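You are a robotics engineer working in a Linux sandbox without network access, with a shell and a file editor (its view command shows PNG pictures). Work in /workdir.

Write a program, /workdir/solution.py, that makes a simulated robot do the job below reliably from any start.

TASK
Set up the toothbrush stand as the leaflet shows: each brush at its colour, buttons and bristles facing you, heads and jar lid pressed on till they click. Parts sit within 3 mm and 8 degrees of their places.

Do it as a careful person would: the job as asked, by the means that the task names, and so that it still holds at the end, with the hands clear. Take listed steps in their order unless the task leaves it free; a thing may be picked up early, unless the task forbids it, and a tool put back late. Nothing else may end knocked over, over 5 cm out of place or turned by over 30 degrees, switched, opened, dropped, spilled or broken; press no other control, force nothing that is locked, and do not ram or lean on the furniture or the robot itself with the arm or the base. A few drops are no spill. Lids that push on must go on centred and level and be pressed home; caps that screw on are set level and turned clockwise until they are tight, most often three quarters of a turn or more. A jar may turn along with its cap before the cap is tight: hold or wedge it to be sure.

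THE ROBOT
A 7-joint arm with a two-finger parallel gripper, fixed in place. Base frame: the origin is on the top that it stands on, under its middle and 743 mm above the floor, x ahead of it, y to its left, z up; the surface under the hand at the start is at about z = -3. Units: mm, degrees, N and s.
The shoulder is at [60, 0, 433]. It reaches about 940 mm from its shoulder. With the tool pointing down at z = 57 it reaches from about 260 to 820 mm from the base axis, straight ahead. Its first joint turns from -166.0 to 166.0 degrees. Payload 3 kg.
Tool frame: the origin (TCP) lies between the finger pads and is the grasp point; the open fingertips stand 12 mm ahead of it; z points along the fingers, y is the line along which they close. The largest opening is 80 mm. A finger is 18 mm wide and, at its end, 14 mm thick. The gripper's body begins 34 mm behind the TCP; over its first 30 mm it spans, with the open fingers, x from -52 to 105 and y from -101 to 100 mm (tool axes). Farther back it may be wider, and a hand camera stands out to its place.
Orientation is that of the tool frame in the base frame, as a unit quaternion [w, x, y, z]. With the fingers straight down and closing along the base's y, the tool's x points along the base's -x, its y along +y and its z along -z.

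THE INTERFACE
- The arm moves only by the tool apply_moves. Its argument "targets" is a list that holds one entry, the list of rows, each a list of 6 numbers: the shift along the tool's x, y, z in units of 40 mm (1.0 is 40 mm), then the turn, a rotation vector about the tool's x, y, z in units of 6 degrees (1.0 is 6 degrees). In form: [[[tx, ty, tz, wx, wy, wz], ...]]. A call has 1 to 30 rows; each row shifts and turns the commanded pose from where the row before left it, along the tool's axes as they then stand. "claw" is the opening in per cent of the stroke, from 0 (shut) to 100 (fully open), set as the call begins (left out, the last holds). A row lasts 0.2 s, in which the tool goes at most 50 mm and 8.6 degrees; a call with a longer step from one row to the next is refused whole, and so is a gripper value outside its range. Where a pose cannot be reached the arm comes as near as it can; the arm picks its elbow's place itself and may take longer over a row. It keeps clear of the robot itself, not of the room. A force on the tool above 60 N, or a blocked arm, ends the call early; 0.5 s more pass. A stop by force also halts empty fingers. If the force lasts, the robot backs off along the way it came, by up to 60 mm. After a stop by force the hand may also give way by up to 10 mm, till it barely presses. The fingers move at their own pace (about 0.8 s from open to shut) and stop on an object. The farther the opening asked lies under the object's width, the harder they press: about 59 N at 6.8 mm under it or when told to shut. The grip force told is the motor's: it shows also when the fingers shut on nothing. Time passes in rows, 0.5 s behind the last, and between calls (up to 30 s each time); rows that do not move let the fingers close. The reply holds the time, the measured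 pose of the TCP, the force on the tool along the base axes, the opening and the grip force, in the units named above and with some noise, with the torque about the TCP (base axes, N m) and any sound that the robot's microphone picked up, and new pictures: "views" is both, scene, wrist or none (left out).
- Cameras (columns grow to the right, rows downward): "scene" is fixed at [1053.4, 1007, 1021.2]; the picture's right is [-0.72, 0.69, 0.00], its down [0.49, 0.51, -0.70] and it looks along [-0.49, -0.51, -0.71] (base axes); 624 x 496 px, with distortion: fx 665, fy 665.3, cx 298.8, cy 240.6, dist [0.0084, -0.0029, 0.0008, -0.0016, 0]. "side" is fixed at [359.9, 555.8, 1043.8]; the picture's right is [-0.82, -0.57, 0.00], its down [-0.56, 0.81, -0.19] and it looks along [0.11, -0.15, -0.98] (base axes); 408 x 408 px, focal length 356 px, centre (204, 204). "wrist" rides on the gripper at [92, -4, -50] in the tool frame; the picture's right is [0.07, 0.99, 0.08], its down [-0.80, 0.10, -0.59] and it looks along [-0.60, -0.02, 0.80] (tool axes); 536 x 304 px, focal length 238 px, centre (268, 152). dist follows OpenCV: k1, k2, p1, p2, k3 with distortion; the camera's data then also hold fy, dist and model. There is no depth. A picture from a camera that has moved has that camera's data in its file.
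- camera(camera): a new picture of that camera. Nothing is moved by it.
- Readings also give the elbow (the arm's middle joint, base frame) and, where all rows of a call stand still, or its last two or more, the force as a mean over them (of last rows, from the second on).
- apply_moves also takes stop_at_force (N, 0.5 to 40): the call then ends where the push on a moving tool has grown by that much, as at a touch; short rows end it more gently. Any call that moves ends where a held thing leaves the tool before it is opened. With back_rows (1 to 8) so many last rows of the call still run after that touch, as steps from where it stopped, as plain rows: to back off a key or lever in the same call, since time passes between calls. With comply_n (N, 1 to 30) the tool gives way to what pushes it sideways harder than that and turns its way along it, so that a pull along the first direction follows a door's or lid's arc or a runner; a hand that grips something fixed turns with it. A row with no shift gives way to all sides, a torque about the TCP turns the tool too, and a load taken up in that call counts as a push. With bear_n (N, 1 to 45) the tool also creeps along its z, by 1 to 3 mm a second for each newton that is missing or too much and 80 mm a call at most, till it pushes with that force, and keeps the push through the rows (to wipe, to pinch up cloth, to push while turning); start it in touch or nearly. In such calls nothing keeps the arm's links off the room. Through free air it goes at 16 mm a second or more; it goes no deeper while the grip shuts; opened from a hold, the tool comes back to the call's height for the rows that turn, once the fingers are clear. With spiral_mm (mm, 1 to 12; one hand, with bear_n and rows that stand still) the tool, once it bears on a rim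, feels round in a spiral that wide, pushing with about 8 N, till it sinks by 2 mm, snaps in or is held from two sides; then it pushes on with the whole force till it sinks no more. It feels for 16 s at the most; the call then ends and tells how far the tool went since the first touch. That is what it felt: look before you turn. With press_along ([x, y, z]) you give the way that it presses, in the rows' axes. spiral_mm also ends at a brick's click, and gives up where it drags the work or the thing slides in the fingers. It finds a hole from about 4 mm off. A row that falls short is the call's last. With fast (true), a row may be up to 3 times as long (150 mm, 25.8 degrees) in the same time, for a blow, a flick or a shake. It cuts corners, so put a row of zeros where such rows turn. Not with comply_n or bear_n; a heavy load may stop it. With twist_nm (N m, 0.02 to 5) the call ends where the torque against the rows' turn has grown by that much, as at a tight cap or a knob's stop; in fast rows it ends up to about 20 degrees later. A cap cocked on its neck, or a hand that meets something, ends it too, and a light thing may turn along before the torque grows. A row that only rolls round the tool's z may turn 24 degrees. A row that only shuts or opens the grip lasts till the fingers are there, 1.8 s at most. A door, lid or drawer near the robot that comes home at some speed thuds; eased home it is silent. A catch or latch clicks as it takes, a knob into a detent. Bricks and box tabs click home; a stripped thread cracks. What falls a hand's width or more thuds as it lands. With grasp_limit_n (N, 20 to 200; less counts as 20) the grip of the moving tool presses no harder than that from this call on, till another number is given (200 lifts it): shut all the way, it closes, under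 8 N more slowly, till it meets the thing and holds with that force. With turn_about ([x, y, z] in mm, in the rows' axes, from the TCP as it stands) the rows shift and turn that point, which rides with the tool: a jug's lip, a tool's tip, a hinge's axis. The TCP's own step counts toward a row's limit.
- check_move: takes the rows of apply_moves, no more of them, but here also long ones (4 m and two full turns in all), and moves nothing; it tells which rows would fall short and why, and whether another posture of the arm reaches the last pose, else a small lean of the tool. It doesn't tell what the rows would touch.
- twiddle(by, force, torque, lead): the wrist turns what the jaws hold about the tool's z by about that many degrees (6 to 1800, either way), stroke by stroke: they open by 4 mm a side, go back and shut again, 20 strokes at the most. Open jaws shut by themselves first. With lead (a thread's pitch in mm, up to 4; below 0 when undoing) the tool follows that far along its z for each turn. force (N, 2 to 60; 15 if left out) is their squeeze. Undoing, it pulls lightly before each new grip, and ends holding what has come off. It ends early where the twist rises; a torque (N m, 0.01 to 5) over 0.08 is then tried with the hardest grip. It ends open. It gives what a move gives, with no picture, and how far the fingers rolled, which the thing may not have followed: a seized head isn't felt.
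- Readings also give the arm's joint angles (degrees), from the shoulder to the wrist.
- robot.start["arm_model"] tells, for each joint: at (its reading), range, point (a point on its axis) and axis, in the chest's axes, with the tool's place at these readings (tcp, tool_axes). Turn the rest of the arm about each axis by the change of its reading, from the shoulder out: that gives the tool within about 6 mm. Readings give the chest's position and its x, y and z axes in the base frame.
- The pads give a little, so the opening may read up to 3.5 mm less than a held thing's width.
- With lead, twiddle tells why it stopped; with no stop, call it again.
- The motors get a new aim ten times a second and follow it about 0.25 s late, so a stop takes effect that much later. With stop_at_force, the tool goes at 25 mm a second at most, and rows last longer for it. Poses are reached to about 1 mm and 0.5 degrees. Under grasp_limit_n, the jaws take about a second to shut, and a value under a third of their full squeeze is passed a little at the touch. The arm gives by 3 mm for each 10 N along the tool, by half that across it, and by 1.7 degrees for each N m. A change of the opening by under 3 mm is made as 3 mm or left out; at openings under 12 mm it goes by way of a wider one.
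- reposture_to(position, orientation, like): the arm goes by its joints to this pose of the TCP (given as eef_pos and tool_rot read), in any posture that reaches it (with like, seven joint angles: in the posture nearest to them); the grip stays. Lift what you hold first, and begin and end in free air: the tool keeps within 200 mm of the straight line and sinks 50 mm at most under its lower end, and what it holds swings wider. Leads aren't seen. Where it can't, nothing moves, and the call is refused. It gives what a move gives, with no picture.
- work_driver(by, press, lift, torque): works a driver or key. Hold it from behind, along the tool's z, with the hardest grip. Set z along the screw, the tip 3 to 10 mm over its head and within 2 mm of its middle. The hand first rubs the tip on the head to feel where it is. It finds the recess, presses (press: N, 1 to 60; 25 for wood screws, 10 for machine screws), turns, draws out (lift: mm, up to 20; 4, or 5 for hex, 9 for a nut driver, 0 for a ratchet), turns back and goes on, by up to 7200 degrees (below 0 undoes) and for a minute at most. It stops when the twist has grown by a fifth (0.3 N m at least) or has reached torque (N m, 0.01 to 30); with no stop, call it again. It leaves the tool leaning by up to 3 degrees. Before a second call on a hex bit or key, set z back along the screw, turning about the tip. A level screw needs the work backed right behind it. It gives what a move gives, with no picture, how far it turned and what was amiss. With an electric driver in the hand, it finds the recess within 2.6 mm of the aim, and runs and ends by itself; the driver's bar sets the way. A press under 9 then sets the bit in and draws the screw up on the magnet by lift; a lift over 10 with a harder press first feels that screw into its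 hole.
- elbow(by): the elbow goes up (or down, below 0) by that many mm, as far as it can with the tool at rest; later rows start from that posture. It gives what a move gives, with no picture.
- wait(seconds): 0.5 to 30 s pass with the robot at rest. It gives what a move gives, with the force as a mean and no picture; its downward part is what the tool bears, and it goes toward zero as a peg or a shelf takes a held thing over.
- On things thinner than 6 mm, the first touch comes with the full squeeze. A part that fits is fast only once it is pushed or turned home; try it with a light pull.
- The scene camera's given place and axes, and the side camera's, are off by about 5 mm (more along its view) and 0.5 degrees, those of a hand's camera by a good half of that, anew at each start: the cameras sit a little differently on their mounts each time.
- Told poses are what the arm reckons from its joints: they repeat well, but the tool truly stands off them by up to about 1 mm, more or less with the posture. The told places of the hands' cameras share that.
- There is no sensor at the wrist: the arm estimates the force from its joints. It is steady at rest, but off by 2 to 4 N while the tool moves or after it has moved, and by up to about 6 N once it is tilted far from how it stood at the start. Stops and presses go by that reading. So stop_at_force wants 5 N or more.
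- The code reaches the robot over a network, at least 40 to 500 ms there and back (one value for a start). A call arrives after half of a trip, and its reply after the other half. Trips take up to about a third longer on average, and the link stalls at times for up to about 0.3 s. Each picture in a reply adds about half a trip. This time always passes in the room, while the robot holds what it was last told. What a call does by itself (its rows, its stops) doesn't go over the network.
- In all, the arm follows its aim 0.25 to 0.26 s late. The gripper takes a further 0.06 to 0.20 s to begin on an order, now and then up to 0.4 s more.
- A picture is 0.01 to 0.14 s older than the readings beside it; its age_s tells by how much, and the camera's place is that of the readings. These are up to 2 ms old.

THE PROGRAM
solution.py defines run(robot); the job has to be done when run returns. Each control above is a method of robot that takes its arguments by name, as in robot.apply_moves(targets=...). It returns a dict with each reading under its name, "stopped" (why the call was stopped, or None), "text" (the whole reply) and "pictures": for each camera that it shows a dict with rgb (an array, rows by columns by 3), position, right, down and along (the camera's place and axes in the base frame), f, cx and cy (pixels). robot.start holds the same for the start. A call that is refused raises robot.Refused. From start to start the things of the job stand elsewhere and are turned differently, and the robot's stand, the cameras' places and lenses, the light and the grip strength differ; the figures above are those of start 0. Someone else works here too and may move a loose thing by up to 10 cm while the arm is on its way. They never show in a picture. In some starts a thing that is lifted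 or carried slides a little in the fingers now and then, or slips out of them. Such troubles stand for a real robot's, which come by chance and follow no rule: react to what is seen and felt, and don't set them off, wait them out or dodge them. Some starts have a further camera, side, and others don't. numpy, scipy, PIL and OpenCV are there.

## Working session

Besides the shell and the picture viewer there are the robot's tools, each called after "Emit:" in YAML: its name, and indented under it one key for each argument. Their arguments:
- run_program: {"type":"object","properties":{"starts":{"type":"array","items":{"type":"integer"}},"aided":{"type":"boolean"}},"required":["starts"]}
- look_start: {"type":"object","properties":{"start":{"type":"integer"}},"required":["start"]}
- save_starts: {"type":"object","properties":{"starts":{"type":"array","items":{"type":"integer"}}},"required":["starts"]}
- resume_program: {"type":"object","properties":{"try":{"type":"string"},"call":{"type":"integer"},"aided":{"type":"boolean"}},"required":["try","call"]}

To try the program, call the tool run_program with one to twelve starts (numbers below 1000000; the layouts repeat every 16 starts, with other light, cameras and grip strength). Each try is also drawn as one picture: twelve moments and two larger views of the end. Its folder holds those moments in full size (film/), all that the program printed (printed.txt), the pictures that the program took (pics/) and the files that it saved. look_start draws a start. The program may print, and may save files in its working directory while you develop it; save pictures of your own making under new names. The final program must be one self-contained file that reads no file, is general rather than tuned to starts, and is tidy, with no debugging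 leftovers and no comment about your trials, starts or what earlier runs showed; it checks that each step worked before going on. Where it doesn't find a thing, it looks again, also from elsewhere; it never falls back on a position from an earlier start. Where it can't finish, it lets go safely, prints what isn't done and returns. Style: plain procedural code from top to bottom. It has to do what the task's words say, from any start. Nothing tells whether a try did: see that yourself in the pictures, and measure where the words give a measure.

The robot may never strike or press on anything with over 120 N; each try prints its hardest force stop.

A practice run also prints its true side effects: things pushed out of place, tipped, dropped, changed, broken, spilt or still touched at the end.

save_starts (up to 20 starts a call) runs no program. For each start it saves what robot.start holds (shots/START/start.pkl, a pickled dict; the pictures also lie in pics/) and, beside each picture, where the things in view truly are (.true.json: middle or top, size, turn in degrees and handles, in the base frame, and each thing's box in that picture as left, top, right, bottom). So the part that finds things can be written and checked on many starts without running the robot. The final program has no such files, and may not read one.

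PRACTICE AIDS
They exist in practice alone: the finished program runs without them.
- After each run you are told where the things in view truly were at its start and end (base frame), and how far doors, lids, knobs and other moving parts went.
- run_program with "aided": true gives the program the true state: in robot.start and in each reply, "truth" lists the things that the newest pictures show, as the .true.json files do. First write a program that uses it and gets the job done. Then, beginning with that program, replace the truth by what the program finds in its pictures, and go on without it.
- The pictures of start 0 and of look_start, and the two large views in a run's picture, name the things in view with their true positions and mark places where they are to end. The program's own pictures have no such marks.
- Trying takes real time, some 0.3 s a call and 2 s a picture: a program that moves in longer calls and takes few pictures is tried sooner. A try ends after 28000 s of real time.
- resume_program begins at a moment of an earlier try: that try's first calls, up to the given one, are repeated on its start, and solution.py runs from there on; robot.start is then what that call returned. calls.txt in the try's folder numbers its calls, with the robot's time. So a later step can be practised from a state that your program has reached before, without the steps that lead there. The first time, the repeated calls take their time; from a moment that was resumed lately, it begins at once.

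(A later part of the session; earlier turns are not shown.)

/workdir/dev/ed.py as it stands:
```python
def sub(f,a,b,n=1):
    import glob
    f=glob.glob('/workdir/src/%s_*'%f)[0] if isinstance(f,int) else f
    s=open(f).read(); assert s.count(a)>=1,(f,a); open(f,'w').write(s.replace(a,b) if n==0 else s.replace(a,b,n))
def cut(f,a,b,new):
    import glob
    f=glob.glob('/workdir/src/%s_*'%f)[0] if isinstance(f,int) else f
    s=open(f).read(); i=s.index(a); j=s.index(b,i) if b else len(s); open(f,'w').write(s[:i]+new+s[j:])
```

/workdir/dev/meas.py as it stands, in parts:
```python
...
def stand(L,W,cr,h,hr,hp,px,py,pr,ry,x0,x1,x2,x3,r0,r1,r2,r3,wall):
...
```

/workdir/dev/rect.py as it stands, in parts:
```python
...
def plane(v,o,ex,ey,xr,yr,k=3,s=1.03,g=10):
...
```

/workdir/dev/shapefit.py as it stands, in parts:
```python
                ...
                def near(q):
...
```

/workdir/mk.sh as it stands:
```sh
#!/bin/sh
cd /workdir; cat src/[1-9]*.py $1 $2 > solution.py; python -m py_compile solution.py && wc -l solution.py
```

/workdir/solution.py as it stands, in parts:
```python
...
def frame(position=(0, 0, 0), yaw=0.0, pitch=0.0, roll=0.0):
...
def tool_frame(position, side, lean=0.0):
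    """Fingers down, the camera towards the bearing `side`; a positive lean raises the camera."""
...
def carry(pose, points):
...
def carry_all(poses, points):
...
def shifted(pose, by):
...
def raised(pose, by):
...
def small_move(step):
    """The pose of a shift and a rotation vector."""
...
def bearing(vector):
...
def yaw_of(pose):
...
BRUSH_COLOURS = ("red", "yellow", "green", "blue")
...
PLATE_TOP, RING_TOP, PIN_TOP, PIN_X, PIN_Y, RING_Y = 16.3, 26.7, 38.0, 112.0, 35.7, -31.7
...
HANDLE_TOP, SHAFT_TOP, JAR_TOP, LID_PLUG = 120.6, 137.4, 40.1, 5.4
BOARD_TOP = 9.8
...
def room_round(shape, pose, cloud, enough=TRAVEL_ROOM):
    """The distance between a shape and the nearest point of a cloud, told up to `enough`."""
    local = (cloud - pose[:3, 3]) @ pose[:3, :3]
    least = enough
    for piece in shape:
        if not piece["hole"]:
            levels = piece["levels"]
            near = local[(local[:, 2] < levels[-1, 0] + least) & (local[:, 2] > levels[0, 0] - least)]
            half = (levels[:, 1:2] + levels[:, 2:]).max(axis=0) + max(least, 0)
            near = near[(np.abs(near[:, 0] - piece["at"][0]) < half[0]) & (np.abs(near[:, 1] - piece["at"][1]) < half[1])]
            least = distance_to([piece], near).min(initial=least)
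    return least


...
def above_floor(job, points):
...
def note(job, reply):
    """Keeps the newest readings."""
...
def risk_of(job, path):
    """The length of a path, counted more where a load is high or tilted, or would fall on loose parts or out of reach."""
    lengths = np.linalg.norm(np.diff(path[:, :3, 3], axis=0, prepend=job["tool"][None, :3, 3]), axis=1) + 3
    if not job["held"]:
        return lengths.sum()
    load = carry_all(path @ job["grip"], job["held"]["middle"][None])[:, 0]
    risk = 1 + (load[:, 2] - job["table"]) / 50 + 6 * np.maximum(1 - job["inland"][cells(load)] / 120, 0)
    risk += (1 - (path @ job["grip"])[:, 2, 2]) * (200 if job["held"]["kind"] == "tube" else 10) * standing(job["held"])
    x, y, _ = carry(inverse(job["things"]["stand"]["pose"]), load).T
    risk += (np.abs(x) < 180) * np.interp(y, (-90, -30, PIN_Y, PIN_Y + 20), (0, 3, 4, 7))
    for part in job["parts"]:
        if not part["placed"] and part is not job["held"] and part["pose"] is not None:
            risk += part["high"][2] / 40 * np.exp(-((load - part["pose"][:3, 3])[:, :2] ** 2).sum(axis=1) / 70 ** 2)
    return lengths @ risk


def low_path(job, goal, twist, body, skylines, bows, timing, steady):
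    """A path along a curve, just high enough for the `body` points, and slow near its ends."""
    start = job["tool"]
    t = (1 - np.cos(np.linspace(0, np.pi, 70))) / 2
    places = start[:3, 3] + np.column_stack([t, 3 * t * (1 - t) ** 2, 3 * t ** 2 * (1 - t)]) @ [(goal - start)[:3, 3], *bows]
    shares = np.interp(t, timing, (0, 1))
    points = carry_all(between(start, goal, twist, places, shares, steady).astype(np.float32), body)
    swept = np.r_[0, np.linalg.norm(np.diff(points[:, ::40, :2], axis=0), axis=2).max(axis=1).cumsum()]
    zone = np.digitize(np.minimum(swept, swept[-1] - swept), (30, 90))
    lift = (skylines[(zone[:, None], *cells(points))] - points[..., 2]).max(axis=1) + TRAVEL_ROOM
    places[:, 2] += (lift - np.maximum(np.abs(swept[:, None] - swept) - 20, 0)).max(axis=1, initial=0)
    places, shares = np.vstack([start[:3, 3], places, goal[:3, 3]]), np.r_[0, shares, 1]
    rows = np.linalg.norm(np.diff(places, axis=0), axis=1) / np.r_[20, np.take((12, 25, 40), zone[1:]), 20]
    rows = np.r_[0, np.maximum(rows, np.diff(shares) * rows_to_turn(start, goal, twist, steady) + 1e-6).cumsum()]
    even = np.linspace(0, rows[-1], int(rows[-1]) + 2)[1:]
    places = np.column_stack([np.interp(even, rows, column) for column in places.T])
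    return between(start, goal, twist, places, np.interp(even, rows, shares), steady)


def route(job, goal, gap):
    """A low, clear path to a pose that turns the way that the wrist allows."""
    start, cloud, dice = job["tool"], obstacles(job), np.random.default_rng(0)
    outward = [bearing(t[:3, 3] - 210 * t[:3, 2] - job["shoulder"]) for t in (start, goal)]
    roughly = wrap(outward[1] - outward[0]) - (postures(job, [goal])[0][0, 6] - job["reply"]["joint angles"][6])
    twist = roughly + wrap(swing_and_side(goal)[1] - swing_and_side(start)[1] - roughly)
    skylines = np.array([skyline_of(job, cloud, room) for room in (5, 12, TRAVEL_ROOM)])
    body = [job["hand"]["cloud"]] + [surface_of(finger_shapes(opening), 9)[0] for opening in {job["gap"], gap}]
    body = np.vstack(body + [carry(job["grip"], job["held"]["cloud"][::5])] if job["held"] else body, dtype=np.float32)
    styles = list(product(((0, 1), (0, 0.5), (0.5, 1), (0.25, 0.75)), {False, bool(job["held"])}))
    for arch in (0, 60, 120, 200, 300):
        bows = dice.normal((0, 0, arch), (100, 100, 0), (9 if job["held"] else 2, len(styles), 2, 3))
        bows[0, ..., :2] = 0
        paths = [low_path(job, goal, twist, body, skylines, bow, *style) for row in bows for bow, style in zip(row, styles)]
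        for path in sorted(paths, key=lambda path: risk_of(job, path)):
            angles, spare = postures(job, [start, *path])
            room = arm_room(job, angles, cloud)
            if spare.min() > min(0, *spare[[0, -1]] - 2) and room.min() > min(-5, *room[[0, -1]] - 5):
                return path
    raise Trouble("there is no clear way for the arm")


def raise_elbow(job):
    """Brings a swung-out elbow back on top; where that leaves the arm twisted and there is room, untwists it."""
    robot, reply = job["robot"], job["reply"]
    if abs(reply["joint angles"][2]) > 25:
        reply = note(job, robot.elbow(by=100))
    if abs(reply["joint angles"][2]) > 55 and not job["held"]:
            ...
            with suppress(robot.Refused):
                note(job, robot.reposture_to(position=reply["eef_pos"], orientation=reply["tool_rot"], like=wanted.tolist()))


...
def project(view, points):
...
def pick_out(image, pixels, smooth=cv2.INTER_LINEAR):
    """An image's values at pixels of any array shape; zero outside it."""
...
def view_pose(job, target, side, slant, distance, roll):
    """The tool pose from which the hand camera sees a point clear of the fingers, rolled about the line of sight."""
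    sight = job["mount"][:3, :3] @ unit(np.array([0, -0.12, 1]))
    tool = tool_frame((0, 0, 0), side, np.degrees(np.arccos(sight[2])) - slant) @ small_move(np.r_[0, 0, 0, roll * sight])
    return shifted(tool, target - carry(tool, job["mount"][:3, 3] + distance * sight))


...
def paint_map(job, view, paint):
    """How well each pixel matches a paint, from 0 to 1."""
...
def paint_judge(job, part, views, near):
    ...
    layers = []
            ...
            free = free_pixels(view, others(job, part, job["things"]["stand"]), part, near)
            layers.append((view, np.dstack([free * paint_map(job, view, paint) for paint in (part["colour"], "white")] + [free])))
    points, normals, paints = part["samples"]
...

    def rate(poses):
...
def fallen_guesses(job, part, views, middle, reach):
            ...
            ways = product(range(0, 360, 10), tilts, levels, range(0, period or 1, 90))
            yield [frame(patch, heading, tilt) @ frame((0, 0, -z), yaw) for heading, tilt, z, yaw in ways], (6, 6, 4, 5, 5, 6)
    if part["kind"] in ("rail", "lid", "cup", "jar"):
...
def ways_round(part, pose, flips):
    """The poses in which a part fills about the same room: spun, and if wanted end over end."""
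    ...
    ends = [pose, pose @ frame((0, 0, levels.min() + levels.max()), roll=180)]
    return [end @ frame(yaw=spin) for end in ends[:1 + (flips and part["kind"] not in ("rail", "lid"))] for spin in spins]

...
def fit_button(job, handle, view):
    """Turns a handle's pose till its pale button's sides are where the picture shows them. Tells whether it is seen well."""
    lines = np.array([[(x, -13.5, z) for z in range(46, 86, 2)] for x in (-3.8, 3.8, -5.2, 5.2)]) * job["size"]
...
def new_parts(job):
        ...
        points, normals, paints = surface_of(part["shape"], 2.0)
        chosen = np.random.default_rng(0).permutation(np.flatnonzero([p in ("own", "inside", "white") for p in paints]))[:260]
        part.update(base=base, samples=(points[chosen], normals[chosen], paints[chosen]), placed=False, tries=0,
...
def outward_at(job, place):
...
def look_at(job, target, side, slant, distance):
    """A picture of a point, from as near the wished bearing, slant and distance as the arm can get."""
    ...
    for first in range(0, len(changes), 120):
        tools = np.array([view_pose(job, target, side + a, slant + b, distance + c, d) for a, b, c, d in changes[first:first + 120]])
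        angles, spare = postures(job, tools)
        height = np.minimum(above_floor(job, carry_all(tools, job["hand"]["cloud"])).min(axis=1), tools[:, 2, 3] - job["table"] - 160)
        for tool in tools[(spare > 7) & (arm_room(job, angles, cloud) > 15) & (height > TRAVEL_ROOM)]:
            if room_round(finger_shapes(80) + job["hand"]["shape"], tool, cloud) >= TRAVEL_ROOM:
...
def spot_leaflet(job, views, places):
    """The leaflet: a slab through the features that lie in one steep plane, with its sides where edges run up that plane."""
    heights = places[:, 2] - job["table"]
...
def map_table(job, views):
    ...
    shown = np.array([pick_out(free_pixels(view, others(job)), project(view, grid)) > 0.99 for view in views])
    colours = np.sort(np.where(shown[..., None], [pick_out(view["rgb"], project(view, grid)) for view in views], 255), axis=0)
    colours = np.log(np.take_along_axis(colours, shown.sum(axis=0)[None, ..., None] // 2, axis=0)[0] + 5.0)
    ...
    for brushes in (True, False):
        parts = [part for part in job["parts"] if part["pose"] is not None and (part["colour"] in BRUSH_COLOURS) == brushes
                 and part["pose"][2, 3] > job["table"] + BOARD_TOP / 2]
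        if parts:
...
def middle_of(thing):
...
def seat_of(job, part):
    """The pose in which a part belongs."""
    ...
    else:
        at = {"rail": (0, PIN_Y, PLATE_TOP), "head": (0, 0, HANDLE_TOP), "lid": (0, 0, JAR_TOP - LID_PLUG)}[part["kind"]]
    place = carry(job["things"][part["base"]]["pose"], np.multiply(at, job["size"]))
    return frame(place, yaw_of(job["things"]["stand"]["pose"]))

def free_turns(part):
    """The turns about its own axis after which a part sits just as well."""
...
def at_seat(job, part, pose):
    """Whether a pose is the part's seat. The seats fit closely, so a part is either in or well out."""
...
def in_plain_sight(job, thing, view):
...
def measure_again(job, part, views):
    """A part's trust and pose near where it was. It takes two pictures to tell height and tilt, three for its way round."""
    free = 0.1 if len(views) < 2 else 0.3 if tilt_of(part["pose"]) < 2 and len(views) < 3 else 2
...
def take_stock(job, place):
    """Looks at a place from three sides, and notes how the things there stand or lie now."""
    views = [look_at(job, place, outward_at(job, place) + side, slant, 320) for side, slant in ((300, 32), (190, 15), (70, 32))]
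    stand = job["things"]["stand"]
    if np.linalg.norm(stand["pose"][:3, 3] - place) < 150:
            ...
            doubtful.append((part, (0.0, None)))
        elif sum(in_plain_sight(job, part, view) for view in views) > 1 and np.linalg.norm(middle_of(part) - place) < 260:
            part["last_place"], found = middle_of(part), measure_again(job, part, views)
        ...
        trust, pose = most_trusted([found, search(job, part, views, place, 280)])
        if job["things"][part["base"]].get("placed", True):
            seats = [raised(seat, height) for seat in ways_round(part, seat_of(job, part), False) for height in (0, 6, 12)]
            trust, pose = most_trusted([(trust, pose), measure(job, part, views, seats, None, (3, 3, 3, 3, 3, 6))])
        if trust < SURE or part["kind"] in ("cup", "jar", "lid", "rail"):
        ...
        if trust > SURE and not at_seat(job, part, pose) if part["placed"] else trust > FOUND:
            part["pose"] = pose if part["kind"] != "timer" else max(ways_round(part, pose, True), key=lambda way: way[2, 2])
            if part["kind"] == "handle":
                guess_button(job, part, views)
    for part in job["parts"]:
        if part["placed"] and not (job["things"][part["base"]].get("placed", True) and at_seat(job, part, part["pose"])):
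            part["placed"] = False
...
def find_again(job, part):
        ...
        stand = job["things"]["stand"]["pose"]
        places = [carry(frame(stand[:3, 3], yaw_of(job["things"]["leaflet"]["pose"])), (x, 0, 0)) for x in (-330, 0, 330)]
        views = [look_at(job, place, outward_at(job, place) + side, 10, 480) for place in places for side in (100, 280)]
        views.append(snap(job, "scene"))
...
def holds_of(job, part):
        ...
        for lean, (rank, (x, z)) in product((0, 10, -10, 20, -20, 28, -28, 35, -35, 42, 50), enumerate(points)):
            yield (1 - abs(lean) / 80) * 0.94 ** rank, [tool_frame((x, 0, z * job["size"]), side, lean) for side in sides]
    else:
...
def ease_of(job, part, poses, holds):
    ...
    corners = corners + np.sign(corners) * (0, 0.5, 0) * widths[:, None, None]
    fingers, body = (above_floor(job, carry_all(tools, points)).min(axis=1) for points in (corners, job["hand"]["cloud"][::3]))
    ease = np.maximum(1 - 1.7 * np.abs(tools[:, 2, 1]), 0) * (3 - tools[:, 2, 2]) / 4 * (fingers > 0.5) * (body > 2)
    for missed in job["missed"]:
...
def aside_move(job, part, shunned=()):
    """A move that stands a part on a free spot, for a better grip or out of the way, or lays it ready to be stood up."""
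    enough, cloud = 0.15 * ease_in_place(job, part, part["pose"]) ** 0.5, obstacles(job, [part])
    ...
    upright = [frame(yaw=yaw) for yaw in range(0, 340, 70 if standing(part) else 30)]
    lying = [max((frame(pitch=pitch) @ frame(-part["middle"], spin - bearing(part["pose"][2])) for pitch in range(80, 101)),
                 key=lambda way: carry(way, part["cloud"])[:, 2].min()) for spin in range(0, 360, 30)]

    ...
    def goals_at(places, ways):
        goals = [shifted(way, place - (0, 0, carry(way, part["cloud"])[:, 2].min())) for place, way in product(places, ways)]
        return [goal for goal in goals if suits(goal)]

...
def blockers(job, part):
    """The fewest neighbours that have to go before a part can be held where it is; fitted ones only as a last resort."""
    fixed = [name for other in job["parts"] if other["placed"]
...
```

```bash
cd /workdir && cat src/50_handling* src/60_main*
```

```text
# ---------------------------------------------------------------- picking up

def read_tags(job, rail, view):
    """Notes which way round the rail is and which hole has which colour's tag. Tells whether they could be read."""
    patch = np.array(list(product(range(-9, 10, 3), (TAG_Y - 1.5, TAG_Y + 1.5), [RAIL_TOP])))
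    for pose in ways_round(rail, rail["pose"], False):
        pixels = np.array([project(view, carry(pose, (patch + (x, 0, 0)) * job["size"])) for x in HOLES_X])
        match = np.array([pick_out(paint_map(job, view, colour), pixels).mean(axis=1) for colour in BRUSH_COLOURS])
        colours, holes = linear_sum_assignment(match, maximize=True)
        if np.sort(match[colours, holes])[1] > 0.4:
            rail["pose"], job["holes"] = pose, {colour: HOLES_X[hole] for colour, hole in zip(BRUSH_COLOURS, holes)}
            return True
    return False


def confirm(job, part, views):
    """Measures a part again where it is believed to be."""
    trust, pose = measure_again(job, part, views)
    if trust < job["least_trust"]:
        raise Trouble(f"the {part['name']} is not where it was")
    part["pose"] = pose


def size_up(job, part):
    """Looks at a part and its neighbours till its place and its way round are known.

    Gives the last picture, and whether the way round was seen in it.
    """
    views, kind = [], part["kind"] if standing(part) else None
    for turn in (0, 26, -26, 0, 70, -70):
        middle = middle_of(part)
        side = yaw_of(part["pose"]) - 90 if kind in ("handle", "rail") else swing_and_side(job["tool"])[1]
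        views.append(look_at(job, middle, side + turn, 38 if kind == "handle" else 13, 230))
        for other in job["parts"]:
            if other is part or not other["placed"] and np.linalg.norm(middle_of(other) - middle) < 170:
                if in_plain_sight(job, other, views[-1]):
                    confirm(job, other if other is part else dict(other), views[-1:])
        if kind == "handle":
            if fit_button(job, part, views[-1]):
                return views[-1], True
            guess_button(job, part, views)
            if fit_button(job, part, views[-1]):
                return views[-1], True
        elif kind != "rail" or read_tags(job, part, views[-1]):
            return views[-1], True
    if kind == "rail":
        raise Trouble("the rail's colour tags could not be read")
    return views[-1], False


def opening_for(job, part, hold):
    """An opening that shares the free room evenly between the fingers' inner and outer sides."""
    least = width_in(part, hold) + LEAST_PLAY
    room = room_round(finger_shapes(least), part["pose"] @ hold, obstacles(job, [part]))
    return min(80.0, least + np.clip(room - LEAST_PLAY / 2, 0, 12 if standing(part) else 4))


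def drawn_back(part, tool, height):
    """A tool pose drawn up between the fingers' planes, till it is so far above a part."""
    way = np.array([0, 0, 1]) - tool[2, 1] * tool[:3, 1]
    return shifted(tool, way / way[2] * (carry(part["pose"], part["cloud"])[:, 2].max() + height - tool[2, 3]))


def arrive(job, goal, gap=None):
    if not travel(job, goal, gap):
        raise Trouble("the arm fell short of its goal")


def shut_on(job, part, width):
    """Closes the fingers on a part; on the soft tube, in small steps till they just hold it."""
    for opening in width + np.array([2.8, -0.4, -3.6, -6.6]) if part["kind"] == "tube" else [0]:
        stand_still(job, 3, claw=max(opening, 0) / 0.8, grasp_limit_n=GRIPS[part["kind"]][2])
        if stand_still(job)["grip_force"] > (1.5 if opening < width - 2 else 3):
            return max(width - 11, 2) < job["gap"] < width + 4
    return False


def pick_up(job, part, hold, view):
    """Grips a part and lifts it clear. At a fallen part, the fingers feel for what it lies on."""
    part["tried"].append(part["pose"] @ hold)
    arrive(job, drawn_back(part, part["pose"] @ hold, 30), opening_for(job, part, hold))
    close_view, before = snap(job), part["pose"]
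    confirm(job, part, [close_view])
    confirm(job, part, [view, close_view])
    if part["kind"] == "tube" and standing(part):    # its turn showed best from above
        part["pose"] = part["pose"] @ frame(yaw=yaw_of(before) - yaw_of(part["pose"]))
    tool, (deeper, step) = part["pose"] @ hold, (0, 4) if standing(part) else (2, 2)
    go_straight(job, drawn_back(part, tool, 17))
    if not go_straight(job, raised(tool, -deeper), step, stop_at_force=7):
        if job["tool"][2, 3] > tool[2, 3] + 3 - deeper:
            part["tried"].append(tool)
            raise Trouble(f"the fingers met something at the {part['name']}")
        go_straight(job, raised(job["tool"], 0.6))
    if not shut_on(job, part, width_in(part, hold)):
        raise Trouble(f"the fingers missed the {part['name']}")
    part["taken_from"] = part["pose"]
    job.update(held=part, grip=inverse(centred(part, inverse(part["pose"]) @ job["tool"])), least_gap=0.6 * job["gap"])
    job["squash"] = max(1 - (job["gap"] + 1.2) / width_in(part, hold), 0) if part["kind"] == "tube" else 0.0
    go_straight(job, raised(job["tool"], 30), 8)
    part["tried"] = []


def sweep(job, part, touch, goal):
    """Pushes or draws a part towards a pose with the fingertips."""
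    tool = part["pose"] @ touch
    part["tried"].append(tool)
    arrive(job, raised(tool, 45), LEAST_PLAY / 2)
    if not go_straight(job, raised(tool, 5), 4, stop_at_force=6):
        raise Trouble(f"the fingers met something at the {part['name']}")
    go_straight(job, raised(tool, -3), 1.5, stop_at_force=6)
    go_straight(job, shifted(job["tool"], (goal - part["pose"])[:3, 3]), 4, stop_at_force=12)
    go_straight(job, raised(job["tool"], 45), 12)


# ---------------------------------------------------------------- putting in place

# The offsets at which a part is tried while it does not go in. The second lands on the rim, and so finds its height.
FEELING_STEPS = [(0, 0), (4, 0), (0, 0)] + [carry(frame(yaw=angle), (radius, 0, 0))[:2]
                                            for radius, step in ((1.3, 60), (2.6, 45)) for angle in range(0, 360, step)]


def set_grip(job, pose):
    job["held"]["pose"], job["grip"] = pose, inverse(job["tool"]) @ pose


def slipped_poses(job, view, axes, swings):
    """Those few of the poses that the held part may have slid, and maybe swung, into that suit a picture's edges best."""
    part, dice = job["held"], np.random.default_rng(0)
    slides = [slide for slide in np.arange(-14 * swings, 32, 0.5)
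              if not slide or width_in(part, inverse(raised(part["pose"], -slide)) @ job["tool"]) > job["gap"] - 1]
    steps = np.outer(np.repeat(slides, 1 + 80 * swings), np.eye(6)[2])
    steps += swings * dice.normal(size=steps.shape) * (4, 0, 0, 0, 14, 0) * dice.random(steps.shape)
    poses = axes @ [small_move(step) for step in steps] @ inverse(axes) @ part["pose"]
    chosen = []
    for n in np.argsort(-edge_match(job, part, poses, view))[:400]:
        if all(np.abs(steps[n] - steps[other]).max() > 1.5 for other in chosen):
            chosen.append(n)
    return poses[chosen[:12]]


def measure_grip(job, view):
    """Measures how the part sits in the fingers; a slide or a swing has to show clearly. Gives the outline's support."""
    part = job["held"]
    axes = tool_frame(job["tool"][:3, 3], bearing(job["tool"][:3, 1]) + 90)
    upset, fallen = tilt_of(part["taken_from"]) > (3, STANDING_TILT)
    slack = np.array([1, 0.5, 1, 0.5, 3 if upset or part["kind"] == "rail" else 0.5, 2 * (part["kind"] in ("rail", "head"))])
    level, sliding = slack * (1, 1, 0.05, 1, 1, 1), slack * (0.05, 1, 1, 1, 0.2, 1)
    fits = [(fit_outline(job, part, part["pose"], [view], level, axes)[1], part["pose"])]
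    for swings, freedom, doubt in ((False, sliding, 0.09), (True, slack, 0.25)):
        for start in slipped_poses(job, view, axes, swings):
            pose, support, _ = fit_outline(job, part, start, [view], freedom, axes, (3, 2, 1, 1))
            fits.append(((support - doubt - 0.2 * fallen) * (support > 0.6), pose))
    start = most_trusted(fits)[1]
    start = start if np.linalg.norm((start - part["pose"])[:3, 3]) > 1.8 else part["pose"]
    pose, support = best_fit(job, part, start, [view], level, axes)
    nearer = (pose - start)[:3, 3] @ axes[:3, 0]
    if part["kind"] not in ("rail", "head") and not upset and abs(nearer) < 4:    # one picture tells distance poorly
        pose = shifted(pose, -0.7 * nearer * axes[:3, 0])
    if support > 0.55:
        set_grip(job, pose)
    return support


def measure_base(job, base, view):
    """Measures the thing that a part goes on."""
    turn = 0.5 * (base["kind"] in ("stand", "rail"))
    pose, support = best_fit(job, base, base["pose"], [view], (2, 2, 0.15, 0, 0, turn))
    if support < job["least_trust"] + 0.05:
        raise Trouble(f"the {base['name']} is not where it was")
    if base["kind"] == "stand":
        move_stand(job, pose)
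    base["pose"] = pose


def settle(job, goal):
    """Goes gently to a pose and makes up what the joints' friction leaves. Tells whether nothing was touched."""
    for _ in range(3):
        if not go_straight(job, goal, 3, stop_at_force=6):
            return False
        if np.hypot(*(goal - job["tool"])[:2, 3]) < 0.4 and np.linalg.norm(turn_of(inverse(goal) @ job["tool"])) < 0.3:
            break
    return True


def lower(job, goal, rim):
    """Lowers the held part towards a pose till it touches, past a rim of that height. Gives the height that is left."""
    part = job["held"]
    tool = goal @ inverse(job["grip"])
    go_straight(job, raised(tool, max(job["tool"][2, 3] - tool[2, 3], rim + 4)), 5)
    if settle(job, raised(tool, rim + 3)):
        go_straight(job, raised(tool, -1 if part["kind"] == "tube" else -14), 1.5, stop_at_force=6)
    return job["tool"][2, 3] - tool[2, 3]


def press(job, force):
    """Presses straight down, allowing for the arm giving twice as much along the tool as across it."""
    stand_still(job, 6, bear_n=force, press_along=unit(-job["tool"][2, :3] * (1, 1, 2)).tolist())


def press_till_click(job, clicks):
    """Presses harder and harder till there are more than so many clicks, then eases off. Tells whether anything gave."""
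    height = job["tool"][2, 3]
    for force in (14, 22, 30, 38, 45):
        if job["clicks"] == clicks:
            press(job, force)
    if job["clicks"] == clicks:
        go_straight(job, raised(job["tool"], -3), 0.5)
    press(job, 3)
    return job["clicks"] > clicks or job["tool"][2, 3] < height - 2


def let_go(job):
    """Opens the fingers and draws them up over the part."""
    part, job["held"] = job["held"], None
    stand_still(job, 3, claw=max(opening_for(job, part, inverse(job["grip"])), min(job["gap"] + 8, 80)) / 0.8)
    go_straight(job, drawn_back(part, job["tool"], 30), 12)


def push_on_top(job, part, clicks):
    """Presses a part home with the shut fingertips."""
    side, lean = swing_and_side(job["tool"])[1], np.degrees(np.arcsin(job["tool"][2, 0]))
    tip = tool_frame(carry(part["pose"], (0, 0, part["high"][2])), side, lean) @ frame((np.clip(lean, -9, 9), 0, -12))
    go_straight(job, raised(tip, 20), 5)
    stand_still(job, 4, claw=0)
    go_straight(job, tip, 2, stop_at_force=6)
    press_till_click(job, clicks)
    go_straight(job, raised(tip, 20), 5)
    stand_still(job, 3, claw=60)


def put_down(job, goal):
    """Carries the held part to a pose on the table or a board and sets it down by feel."""
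    arrive(job, raised(goal, 36) @ inverse(job["grip"]))
    measure_grip(job, snap(job))
    lower(job, goal, 11)
    let_go(job)


def take_aim(job, part):
    """Measures the held part and what it goes on in one picture. Gives the support of the part's outline."""
    view = snap(job)
    support = measure_grip(job, view)
    measure_base(job, job["things"][part["base"]], view)
    return support


def lower_by_feel(job, part, turn, depth):
    """Lowers a part till it is felt to be in its seat, and presses it home. Tells whether it went in."""
    clicks, must_click = job["clicks"], part["kind"] in CLICKING
    for number, aside in enumerate(FEELING_STEPS):
        if number in (0, 2):
            take_aim(job, part)
        height = lower(job, shifted(seat_of(job, part) @ turn, (*aside, 0)), depth)
        inside = height < depth - (2.5 if part["kind"] != "lid" else 1.2) and number != 1
        if inside and (not must_click or press_till_click(job, clicks) or height < 6):
            for force in (12, 3) if height > 2 and not must_click else ():
                press(job, force)
            return True
        if inside or height > depth + 1.5:    # it stands on the rim, so the grip's height was misjudged
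            set_grip(job, raised(part["pose"], depth - height))
        go_straight(job, raised(job["tool"], 4 + depth * (number < 2)), 5)
    return False


def lower_by_sight(job, part, turn, depth):
    """Lowers a part that is held too lightly for a touch to be felt. Tells whether a picture shows it in its seat."""
    for _ in range(3):
        support = take_aim(job, part)
        lower(job, seat_of(job, part) @ turn, depth)
        if measure_grip(job, snap(job)) > 0.6 * support and at_seat(job, part, part["pose"]):
            return True
        go_straight(job, raised(job["tool"], depth + TRAVEL_ROOM), 5)
    return False


def put_in(job, part, turn):
    """Carries the held part to its seat, lowers it in, presses it home where it has to click, and lets go."""
    depth, clicks = GRIPS[part["kind"]][3] * job["size"], job["clicks"]
    arrive(job, raised(seat_of(job, part) @ turn, depth + TRAVEL_ROOM) @ inverse(job["grip"]))
    if not (lower_by_sight if part["kind"] == "tube" else lower_by_feel)(job, part, turn, depth):
        raise Trouble(f"the {part['name']} did not go in")
    part["pose"] = seat_of(job, part) @ turn
    let_go(job)
    if part["kind"] in CLICKING and job["clicks"] == clicks:
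        push_on_top(job, part, clicks)
        if job["clicks"] == clicks:
            raise Trouble(f"the {part['name']} did not click")


def check_fit(job, part):
    """Makes sure that a part sits in its seat and faces the right way, by one picture or, if that is unclear, by more."""
    turns_freely = part["kind"] in ("handle", "tube")
    view, turn_seen = size_up(job, part) if turns_freely else (snap(job), False)
    turned = min(abs(wrap(yaw_of(part["pose"]) - yaw_of(seat_of(job, part)) - turn)) for turn in free_turns(part))
    trust, part["pose"] = measure_again(job, part, [view])
    if trust < FOUND:
        take_stock(job, middle_of(part))
    if not at_seat(job, part, part["pose"]):
        raise Trouble(f"the {part['name']} is off its seat")
    if turn_seen and turned > (4 if part["tries"] < 3 else 7):
        part["placed"] = False
        raise Trouble(f"the {part['name']} is turned by {turned:.0f} degrees")


# ---------------------------------------------------------------- the job

def make_move(job):
    """Fits the next part, or moves something so that it can be fitted."""
    for part in job["parts"]:
        if part["pose"] is None:
            part["tries"] += 2
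            find_again(job, part)
    part, job["waiting"] = job["waiting"] or next_part(job), None
    job["least_trust"] = STILL_THERE * max(0.85 ** part["tries"], 0.5)    # a later try follows a look from three sides
    part["tries"] += 1
    job["busy_at"] = middle_of(part)
    view = size_up(job, part)[0]
    sort, mover, hold, goal = plan(job, part)
    job["busy_at"] = middle_of(mover)
    if sort == "sweep":
        sweep(job, part, hold, goal)
        take_stock(job, carry(goal, part["middle"]))
        return
    pick_up(job, mover, hold, view if mover is part else size_up(job, mover)[0])
    job["busy_at"], mover["placed"] = goal[:3, 3], False
    if sort == "fit":
        put_in(job, part, frame(yaw=yaw_of(goal) - yaw_of(seat_of(job, part))))
        part["placed"] = True
        check_fit(job, part)
    else:
        job["waiting"] = None if mover is part else part
        put_down(job, goal)
        take_stock(job, goal[:3, 3])


def back_off(job):
    """Puts a held part back where it was taken, sets down whatever else is in the fingers, and lifts the hand."""
    reply = stand_still(job, 3)
    if job["held"]:
        go_straight(job, raised(job["tool"], 15), 5)
        put_down(job, job["held"]["taken_from"])
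    elif reply["grip_force"] > 1 and job["gap"] > 2:
        go_straight(job, raised(job["tool"], job["table"] - job["tool"][2, 3]), 2, stop_at_force=6)
        stand_still(job, 3, claw=min(job["gap"] + 14, 80) / 0.8)
    go_straight(job, raised(job["tool"], max(job["table"] + CLEAR_HEIGHT - job["tool"][2, 3], 15)), 15)


def work(job):
    """Makes moves till a last look shows the job done. After a setback it looks at what happened and goes on."""
    troubles, upset = 0, False
    while troubles < MOST_TROUBLES and all(part["placed"] or part["tries"] < MOST_TRIES for part in job["parts"]):
        try:
            if upset:
                back_off(job)
                take_stock(job, job["busy_at"])
                upset = False
            job["busy_at"] = middle_of(job["things"]["stand"]) + (0, 0, 50)
            if left_of_step(job):
                make_move(job)
            else:
                take_stock(job, job["busy_at"])
                if not left_of_step(job):
                    return
        except (Trouble, job["robot"].Refused) as trouble:
            print("Setback:", trouble)
            troubles, upset = troubles + 1, True


def run(robot):
    job = new_job(robot)
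    try:
        survey(job)
        work(job)
        back_off(job)
    except (Trouble, robot.Refused) as trouble:
        print("Stopped:", trouble)
        job["held"] = None
        with suppress(robot.Refused):
            back_off(job)
    left = [part["name"] for part in job["parts"] or new_parts(job) if not part["placed"]]
    print("Not fitted: " + ", ".join(left) if left else "The stand is set up.")
```

```bash
cd /workdir && rm -rf /tmp/src_v7 && cp -r src /tmp/src_v7 && cp solution.py /tmp/sol_before.py && cat > /tmp/wrap.py <<'EOF'
exec(open('/workdir/dev/ed.py').read())
sub(20,'''near = near[(np.abs(near[:, 0] - piece["at"][0]) < half[0]) & (np.abs(near[:, 1] - piece["at"][1]) < half[1])]''',
'''near = near[(np.abs(near[:, 0] - piece["at"][0]) < half[0])
                        & (np.abs(near[:, 1] - piece["at"][1]) < half[1])]''')
sub(20,'''"""The length of a path, counted more where a load is high or tilted, or would fall on loose parts or out of reach."""''',
'''"""A path's length, counted more where a load is high or tilted, or would fall on loose parts or out of reach."""''')
sub(20,'''    places = start[:3, 3] + np.column_stack([t, 3 * t * (1 - t) ** 2, 3 * t ** 2 * (1 - t)]) @ [(goal - start)[:3, 3], *bows]''',
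'''    blend = np.column_stack([t, 3 * t * (1 - t) ** 2, 3 * t ** 2 * (1 - t)])
    places = start[:3, 3] + blend @ [(goal - start)[:3, 3], *bows]''')
sub(20,'''        paths = [low_path(job, goal, twist, body, skylines, bow, *style) for row in bows for bow, style in zip(row, styles)]''',
'''        paths = [low_path(job, goal, twist, body, skylines, bow, *style)
                 for row in bows for bow, style in zip(row, styles)]''')
sub(20,'''                note(job, robot.reposture_to(position=reply["eef_pos"], orientation=reply["tool_rot"], like=wanted.tolist()))''',
'''                note(job, robot.reposture_to(position=reply["eef_pos"], orientation=reply["tool_rot"],
                                             like=wanted.tolist()))''')
sub(30,'''    tool = tool_frame((0, 0, 0), side, np.degrees(np.arccos(sight[2])) - slant) @ small_move(np.r_[0, 0, 0, roll * sight])''',
'''    lean = np.degrees(np.arccos(sight[2])) - slant
    tool = tool_frame((0, 0, 0), side, lean) @ small_move(np.r_[0, 0, 0, roll * sight])''')
sub(35,'''            layers.append((view, np.dstack([free * paint_map(job, view, paint) for paint in (part["colour"], "white")] + [free])))''',
'''            painted = [free * paint_map(job, view, paint) for paint in (part["colour"], "white")]
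            layers.append((view, np.dstack(painted + [free])))''')
sub(35,'''            yield [frame(patch, heading, tilt) @ frame((0, 0, -z), yaw) for heading, tilt, z, yaw in ways], (6, 6, 4, 5, 5, 6)''',
'''            poses = [frame(patch, side, tilt) @ frame((0, 0, -z), yaw) for side, tilt, z, yaw in ways]
            yield poses, (6, 6, 4, 5, 5, 6)''')
sub(35,'''    return [end @ frame(yaw=spin) for end in ends[:1 + (flips and part["kind"] not in ("rail", "lid"))] for spin in spins]''',
'''    ends = ends if flips and part["kind"] not in ("rail", "lid") else ends[:1]
    return [end @ frame(yaw=spin) for end in ends for spin in spins]''')
sub(35,'''"""Turns a handle's pose till its pale button's sides are where the picture shows them. Tells whether it is seen well."""''',
'''"""Turns a handle's pose till its button's sides are where a picture shows them. Tells whether it is seen well."""''')
sub(40,'''        chosen = np.random.default_rng(0).permutation(np.flatnonzero([p in ("own", "inside", "white") for p in paints]))[:260]''',
'''        painted = np.flatnonzero([paint in ("own", "inside", "white") for paint in paints])
        chosen = np.random.default_rng(0).permutation(painted)[:260]''')
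sub(40,'''        tools = np.array([view_pose(job, target, side + a, slant + b, distance + c, d) for a, b, c, d in changes[first:first + 120]])''',
'''        tools = np.array([view_pose(job, target, side + a, slant + b, distance + c, d)
                          for a, b, c, d in changes[first:first + 120]])''')
sub(40,'''        height = np.minimum(above_floor(job, carry_all(tools, job["hand"]["cloud"])).min(axis=1), tools[:, 2, 3] - job["table"] - 160)''',
'''        height = np.minimum(above_floor(job, carry_all(tools, job["hand"]["cloud"])).min(axis=1),
                            tools[:, 2, 3] - job["table"] - 160)''')
sub(40,'''"""The leaflet: a slab through the features that lie in one steep plane, with its sides where edges run up that plane."""''',
'''"""The leaflet: a slab through the features in one steep plane, with its sides where edges run up that plane."""''')
sub(40,'''    colours = np.sort(np.where(shown[..., None], [pick_out(view["rgb"], project(view, grid)) for view in views], 255), axis=0)''',
'''    colours = [pick_out(view["rgb"], project(view, grid)) for view in views]
    colours = np.sort(np.where(shown[..., None], colours, 255), axis=0)''')
sub(40,'''        parts = [part for part in job["parts"] if part["pose"] is not None and (part["colour"] in BRUSH_COLOURS) == brushes
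                 and part["pose"][2, 3] > job["table"] + BOARD_TOP / 2]''',
'''        parts = [part for part in job["parts"] if (part["colour"] in BRUSH_COLOURS) == brushes
                 and part["pose"] is not None and part["pose"][2, 3] > job["table"] + BOARD_TOP / 2]''')
sub(40,'''        at = {"rail": (0, PIN_Y, PLATE_TOP), "head": (0, 0, HANDLE_TOP), "lid": (0, 0, JAR_TOP - LID_PLUG)}[part["kind"]]''',
'''        at = {"rail": (0, PIN_Y, PLATE_TOP), "head": (0, 0, HANDLE_TOP),
              "lid": (0, 0, JAR_TOP - LID_PLUG)}[part["kind"]]''')
sub(40,'''"""A part's trust and pose near where it was. It takes two pictures to tell height and tilt, three for its way round."""''',
'''"""A part's trust and pose near where it was. Height and tilt take two pictures, its way round takes three."""''')
sub(40,'''    views = [look_at(job, place, outward_at(job, place) + side, slant, 320) for side, slant in ((300, 32), (190, 15), (70, 32))]''',
'''    views = [look_at(job, place, outward_at(job, place) + side, slant, 320)
             for side, slant in ((300, 32), (190, 15), (70, 32))]''')
sub(40,'''        elif sum(in_plain_sight(job, part, view) for view in views) > 1 and np.linalg.norm(middle_of(part) - place) < 260:''',
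'''        elif sum(in_plain_sight(job, part, view) for view in views) > 1 \\
                and np.linalg.norm(middle_of(part) - place) < 260:''')
sub(40,'''            seats = [raised(seat, height) for seat in ways_round(part, seat_of(job, part), False) for height in (0, 6, 12)]''',
'''            seats = [raised(seat, height) for seat in ways_round(part, seat_of(job, part), False)
                     for height in (0, 6, 12)]''')
sub(40,'''            part["pose"] = pose if part["kind"] != "timer" else max(ways_round(part, pose, True), key=lambda way: way[2, 2])
''',
'''            part["pose"] = pose
            if part["kind"] == "timer":    # it is the same either way up
                part["pose"] = max(ways_round(part, pose, True), key=lambda way: way[2, 2])
''')
sub(40,'''        if part["placed"] and not (job["things"][part["base"]].get("placed", True) and at_seat(job, part, part["pose"])):''',
'''        if part["placed"] and not (has_base(job, part) and at_seat(job, part, part["pose"])):''')
sub(40,'''        if job["things"][part["base"]].get("placed", True):''','''        if has_base(job, part):''')
sub(40,'''def free_turns(part):''','''def has_base(job, part):
    """Whether the thing that a part goes on is in its place."""
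    return job["things"][part["base"]].get("placed", True)


def free_turns(part):''')
sub(40,'''        places = [carry(frame(stand[:3, 3], yaw_of(job["things"]["leaflet"]["pose"])), (x, 0, 0)) for x in (-330, 0, 330)]
        views = [look_at(job, place, outward_at(job, place) + side, 10, 480) for place in places for side in (100, 280)]''',
'''        across = frame(stand[:3, 3], yaw_of(job["things"]["leaflet"]["pose"]))
        places = [carry(across, (x, 0, 0)) for x in (-330, 0, 330)]
        views = [look_at(job, place, outward_at(job, place) + side, 10, 480) for place in places for side in (100, 280)]''')
sub(45,'''            yield (1 - abs(lean) / 80) * 0.94 ** rank, [tool_frame((x, 0, z * job["size"]), side, lean) for side in sides]''',
'''            holds = [tool_frame((x, 0, z * job["size"]), side, lean) for side in sides]
            yield (1 - abs(lean) / 80) * 0.94 ** rank, holds''')
sub(45,'''    fingers, body = (above_floor(job, carry_all(tools, points)).min(axis=1) for points in (corners, job["hand"]["cloud"][::3]))''',
'''    fingers, body = (above_floor(job, carry_all(tools, points)).min(axis=1)
                     for points in (corners, job["hand"]["cloud"][::3]))''')
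sub(45,'''"""A move that stands a part on a free spot, for a better grip or out of the way, or lays it ready to be stood up."""''',
'''"""A move that stands a part on a free spot, for a new grip or out of the way, or lays it ready to be stood up."""''')
sub(45,'''    lying = [max((frame(pitch=pitch) @ frame(-part["middle"], spin - bearing(part["pose"][2])) for pitch in range(80, 101)),
                 key=lambda way: carry(way, part["cloud"])[:, 2].min()) for spin in range(0, 360, 30)]''',
'''    spun = [frame(-part["middle"], spin - bearing(part["pose"][2])) for spin in range(0, 360, 30)]
    lying = [max((frame(pitch=pitch) @ pose for pitch in range(80, 101)),
                 key=lambda way: carry(way, part["cloud"])[:, 2].min()) for pose in spun]''')
sub(45,'''        goals = [shifted(way, place - (0, 0, carry(way, part["cloud"])[:, 2].min())) for place, way in product(places, ways)]''',
'''        goals = [shifted(way, place - (0, 0, carry(way, part["cloud"])[:, 2].min()))
                 for place, way in product(places, ways)]''')
sub(45,'''"""The fewest neighbours that have to go before a part can be held where it is; fitted ones only as a last resort."""''',
'''"""The fewest neighbours that must go before a part can be held where it is; fitted ones as a last resort."""''')
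sub(50,'''"""Those few of the poses that the held part may have slid, and maybe swung, into that suit a picture's edges best."""''',
'''"""Of the poses that the held part may have slid or swung into, the few that suit a picture's edges best."""''')
sub(50,'''"""Measures how the part sits in the fingers; a slide or a swing has to show clearly. Gives the outline's support."""''',
'''"""Measures how the part sits in the fingers; a slide or swing must show clearly. Gives the outline's support."""''')
sub(50,'''    slack = np.array([1, 0.5, 1, 0.5, 3 if upset or part["kind"] == "rail" else 0.5, 2 * (part["kind"] in ("rail", "head"))])''',
'''    swing, spin = 3 if upset or part["kind"] == "rail" else 0.5, 2 * (part["kind"] in ("rail", "head"))
    slack = np.array([1, 0.5, 1, 0.5, swing, spin])''')
sub(50,'''"""Presses harder and harder till there are more than so many clicks, then eases off. Tells whether anything gave."""''',
'''"""Presses ever harder till there are more than so many clicks, then eases off. Tells whether anything gave."""''')
sub(50,'''"""Makes sure that a part sits in its seat and faces the right way, by one picture or, if that is unclear, by more."""''',
'''"""Makes sure that a part is in its seat and faces the right way, by a picture or, if that is unclear, by more."""''')
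EOF
python /tmp/wrap.py && ./mk.sh && python dev/lint.py && python - <<'EOF'
import ast,difflib
a=ast.unparse(ast.parse(open('/tmp/sol_before.py').read())).splitlines()
b=ast.unparse(ast.parse(open('/workdir/solution.py').read())).splitlines()
for l in difflib.unified_diff(a,b,n=0,lineterm=''):
    if not l.startswith('@@') and '"""' not in l: print(l[:190])
EOF
```

```text
2074 solution.py
unused ['run']
work UNDEFINED {'trouble'}
run UNDEFINED {'trouble'}
0 long
--- 
+++ 
-    places = start[:3, 3] + np.column_stack([t, 3 * t * (1 - t) ** 2, 3 * t ** 2 * (1 - t)]) @ [(goal - start)[:3, 3], *bows]
+    blend = np.column_stack([t, 3 * t * (1 - t) ** 2, 3 * t ** 2 * (1 - t)])
+    places = start[:3, 3] + blend @ [(goal - start)[:3, 3], *bows]
-    tool = tool_frame((0, 0, 0), side, np.degrees(np.arccos(sight[2])) - slant) @ small_move(np.r_[0, 0, 0, roll * sight])
+    lean = np.degrees(np.arccos(sight[2])) - slant
+    tool = tool_frame((0, 0, 0), side, lean) @ small_move(np.r_[0, 0, 0, roll * sight])
-            layers.append((view, np.dstack([free * paint_map(job, view, paint) for paint in (part['colour'], 'white')] + [free])))
+            painted = [free * paint_map(job, view, paint) for paint in (part['colour'], 'white')]
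+            layers.append((view, np.dstack(painted + [free])))
-            yield ([frame(patch, heading, tilt) @ frame((0, 0, -z), yaw) for heading, tilt, z, yaw in ways], (6, 6, 4, 5, 5, 6))
+            poses = [frame(patch, side, tilt) @ frame((0, 0, -z), yaw) for side, tilt, z, yaw in ways]
+            yield (poses, (6, 6, 4, 5, 5, 6))
-    return [end @ frame(yaw=spin) for end in ends[:1 + (flips and part['kind'] not in ('rail', 'lid'))] for spin in spins]
+    ends = ends if flips and part['kind'] not in ('rail', 'lid') else ends[:1]
+    return [end @ frame(yaw=spin) for end in ends for spin in spins]
-        chosen = np.random.default_rng(0).permutation(np.flatnonzero([p in ('own', 'inside', 'white') for p in paints]))[:260]
+        painted = np.flatnonzero([paint in ('own', 'inside', 'white') for paint in paints])
+        chosen = np.random.default_rng(0).permutation(painted)[:260]
-    colours = np.sort(np.where(shown[..., None], [pick_out(view['rgb'], project(view, grid)) for view in views], 255), axis=0)
+    colours = [pick_out(view['rgb'], project(view, grid)) for view in views]
+    colours = np.sort(np.where(shown[..., None], colours, 255), axis=0)
-        parts = [part for part in job['parts'] if part['pose'] is not None and (part['colour'] in BRUSH_COLOURS) == brushes and (part['pose'][2, 3] > job['table'] + BOARD_TOP / 2)]
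+        parts = [part for part in job['parts'] if (part['colour'] in BRUSH_COLOURS) == brushes and part['pose'] is not None and (part['pose'][2, 3] > job['table'] + BOARD_TOP / 2)]
+def has_base(job, part):
+    return job['things'][part['base']].get('placed', True)
+
-        if job['things'][part['base']].get('placed', True):
+        if has_base(job, part):
-            part['pose'] = pose if part['kind'] != 'timer' else max(ways_round(part, pose, True), key=lambda way: way[2, 2])
+            part['pose'] = pose
+            if part['kind'] == 'timer':
+                part['pose'] = max(ways_round(part, pose, True), key=lambda way: way[2, 2])
-        if part['placed'] and (not (job['things'][part['base']].get('placed', True) and at_seat(job, part, part['pose']))):
+        if part['placed'] and (not (has_base(job, part) and at_seat(job, part, part['pose']))):
-        places = [carry(frame(stand[:3, 3], yaw_of(job['things']['leaflet']['pose'])), (x, 0, 0)) for x in (-330, 0, 330)]
+        across = frame(stand[:3, 3], yaw_of(job['things']['leaflet']['pose']))
+        places = [carry(across, (x, 0, 0)) for x in (-330, 0, 330)]
-            yield ((1 - abs(lean) / 80) * 0.94 ** rank, [tool_frame((x, 0, z * job['size']), side, lean) for side in sides])
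+            holds = [tool_frame((x, 0, z * job['size']), side, lean) for side in sides]
+            yield ((1 - abs(lean) / 80) * 0.94 ** rank, holds)
-    lying = [max((frame(pitch=pitch) @ frame(-part['middle'], spin - bearing(part['pose'][2])) for pitch in range(80, 101)), key=lambda way: carry(way, part['cloud'])[:, 2].min()) for spin 
+    spun = [frame(-part['middle'], spin - bearing(part['pose'][2])) for spin in range(0, 360, 30)]
+    lying = [max((frame(pitch=pitch) @ pose for pitch in range(80, 101)), key=lambda way: carry(way, part['cloud'])[:, 2].min()) for pose in spun]
-    slack = np.array([1, 0.5, 1, 0.5, 3 if upset or part['kind'] == 'rail' else 0.5, 2 * (part['kind'] in ('rail', 'head'))])
+    swing, spin = (3 if upset or part['kind'] == 'rail' else 0.5, 2 * (part['kind'] in ('rail', 'head')))
+    slack = np.array([1, 0.5, 1, 0.5, swing, spin])
```

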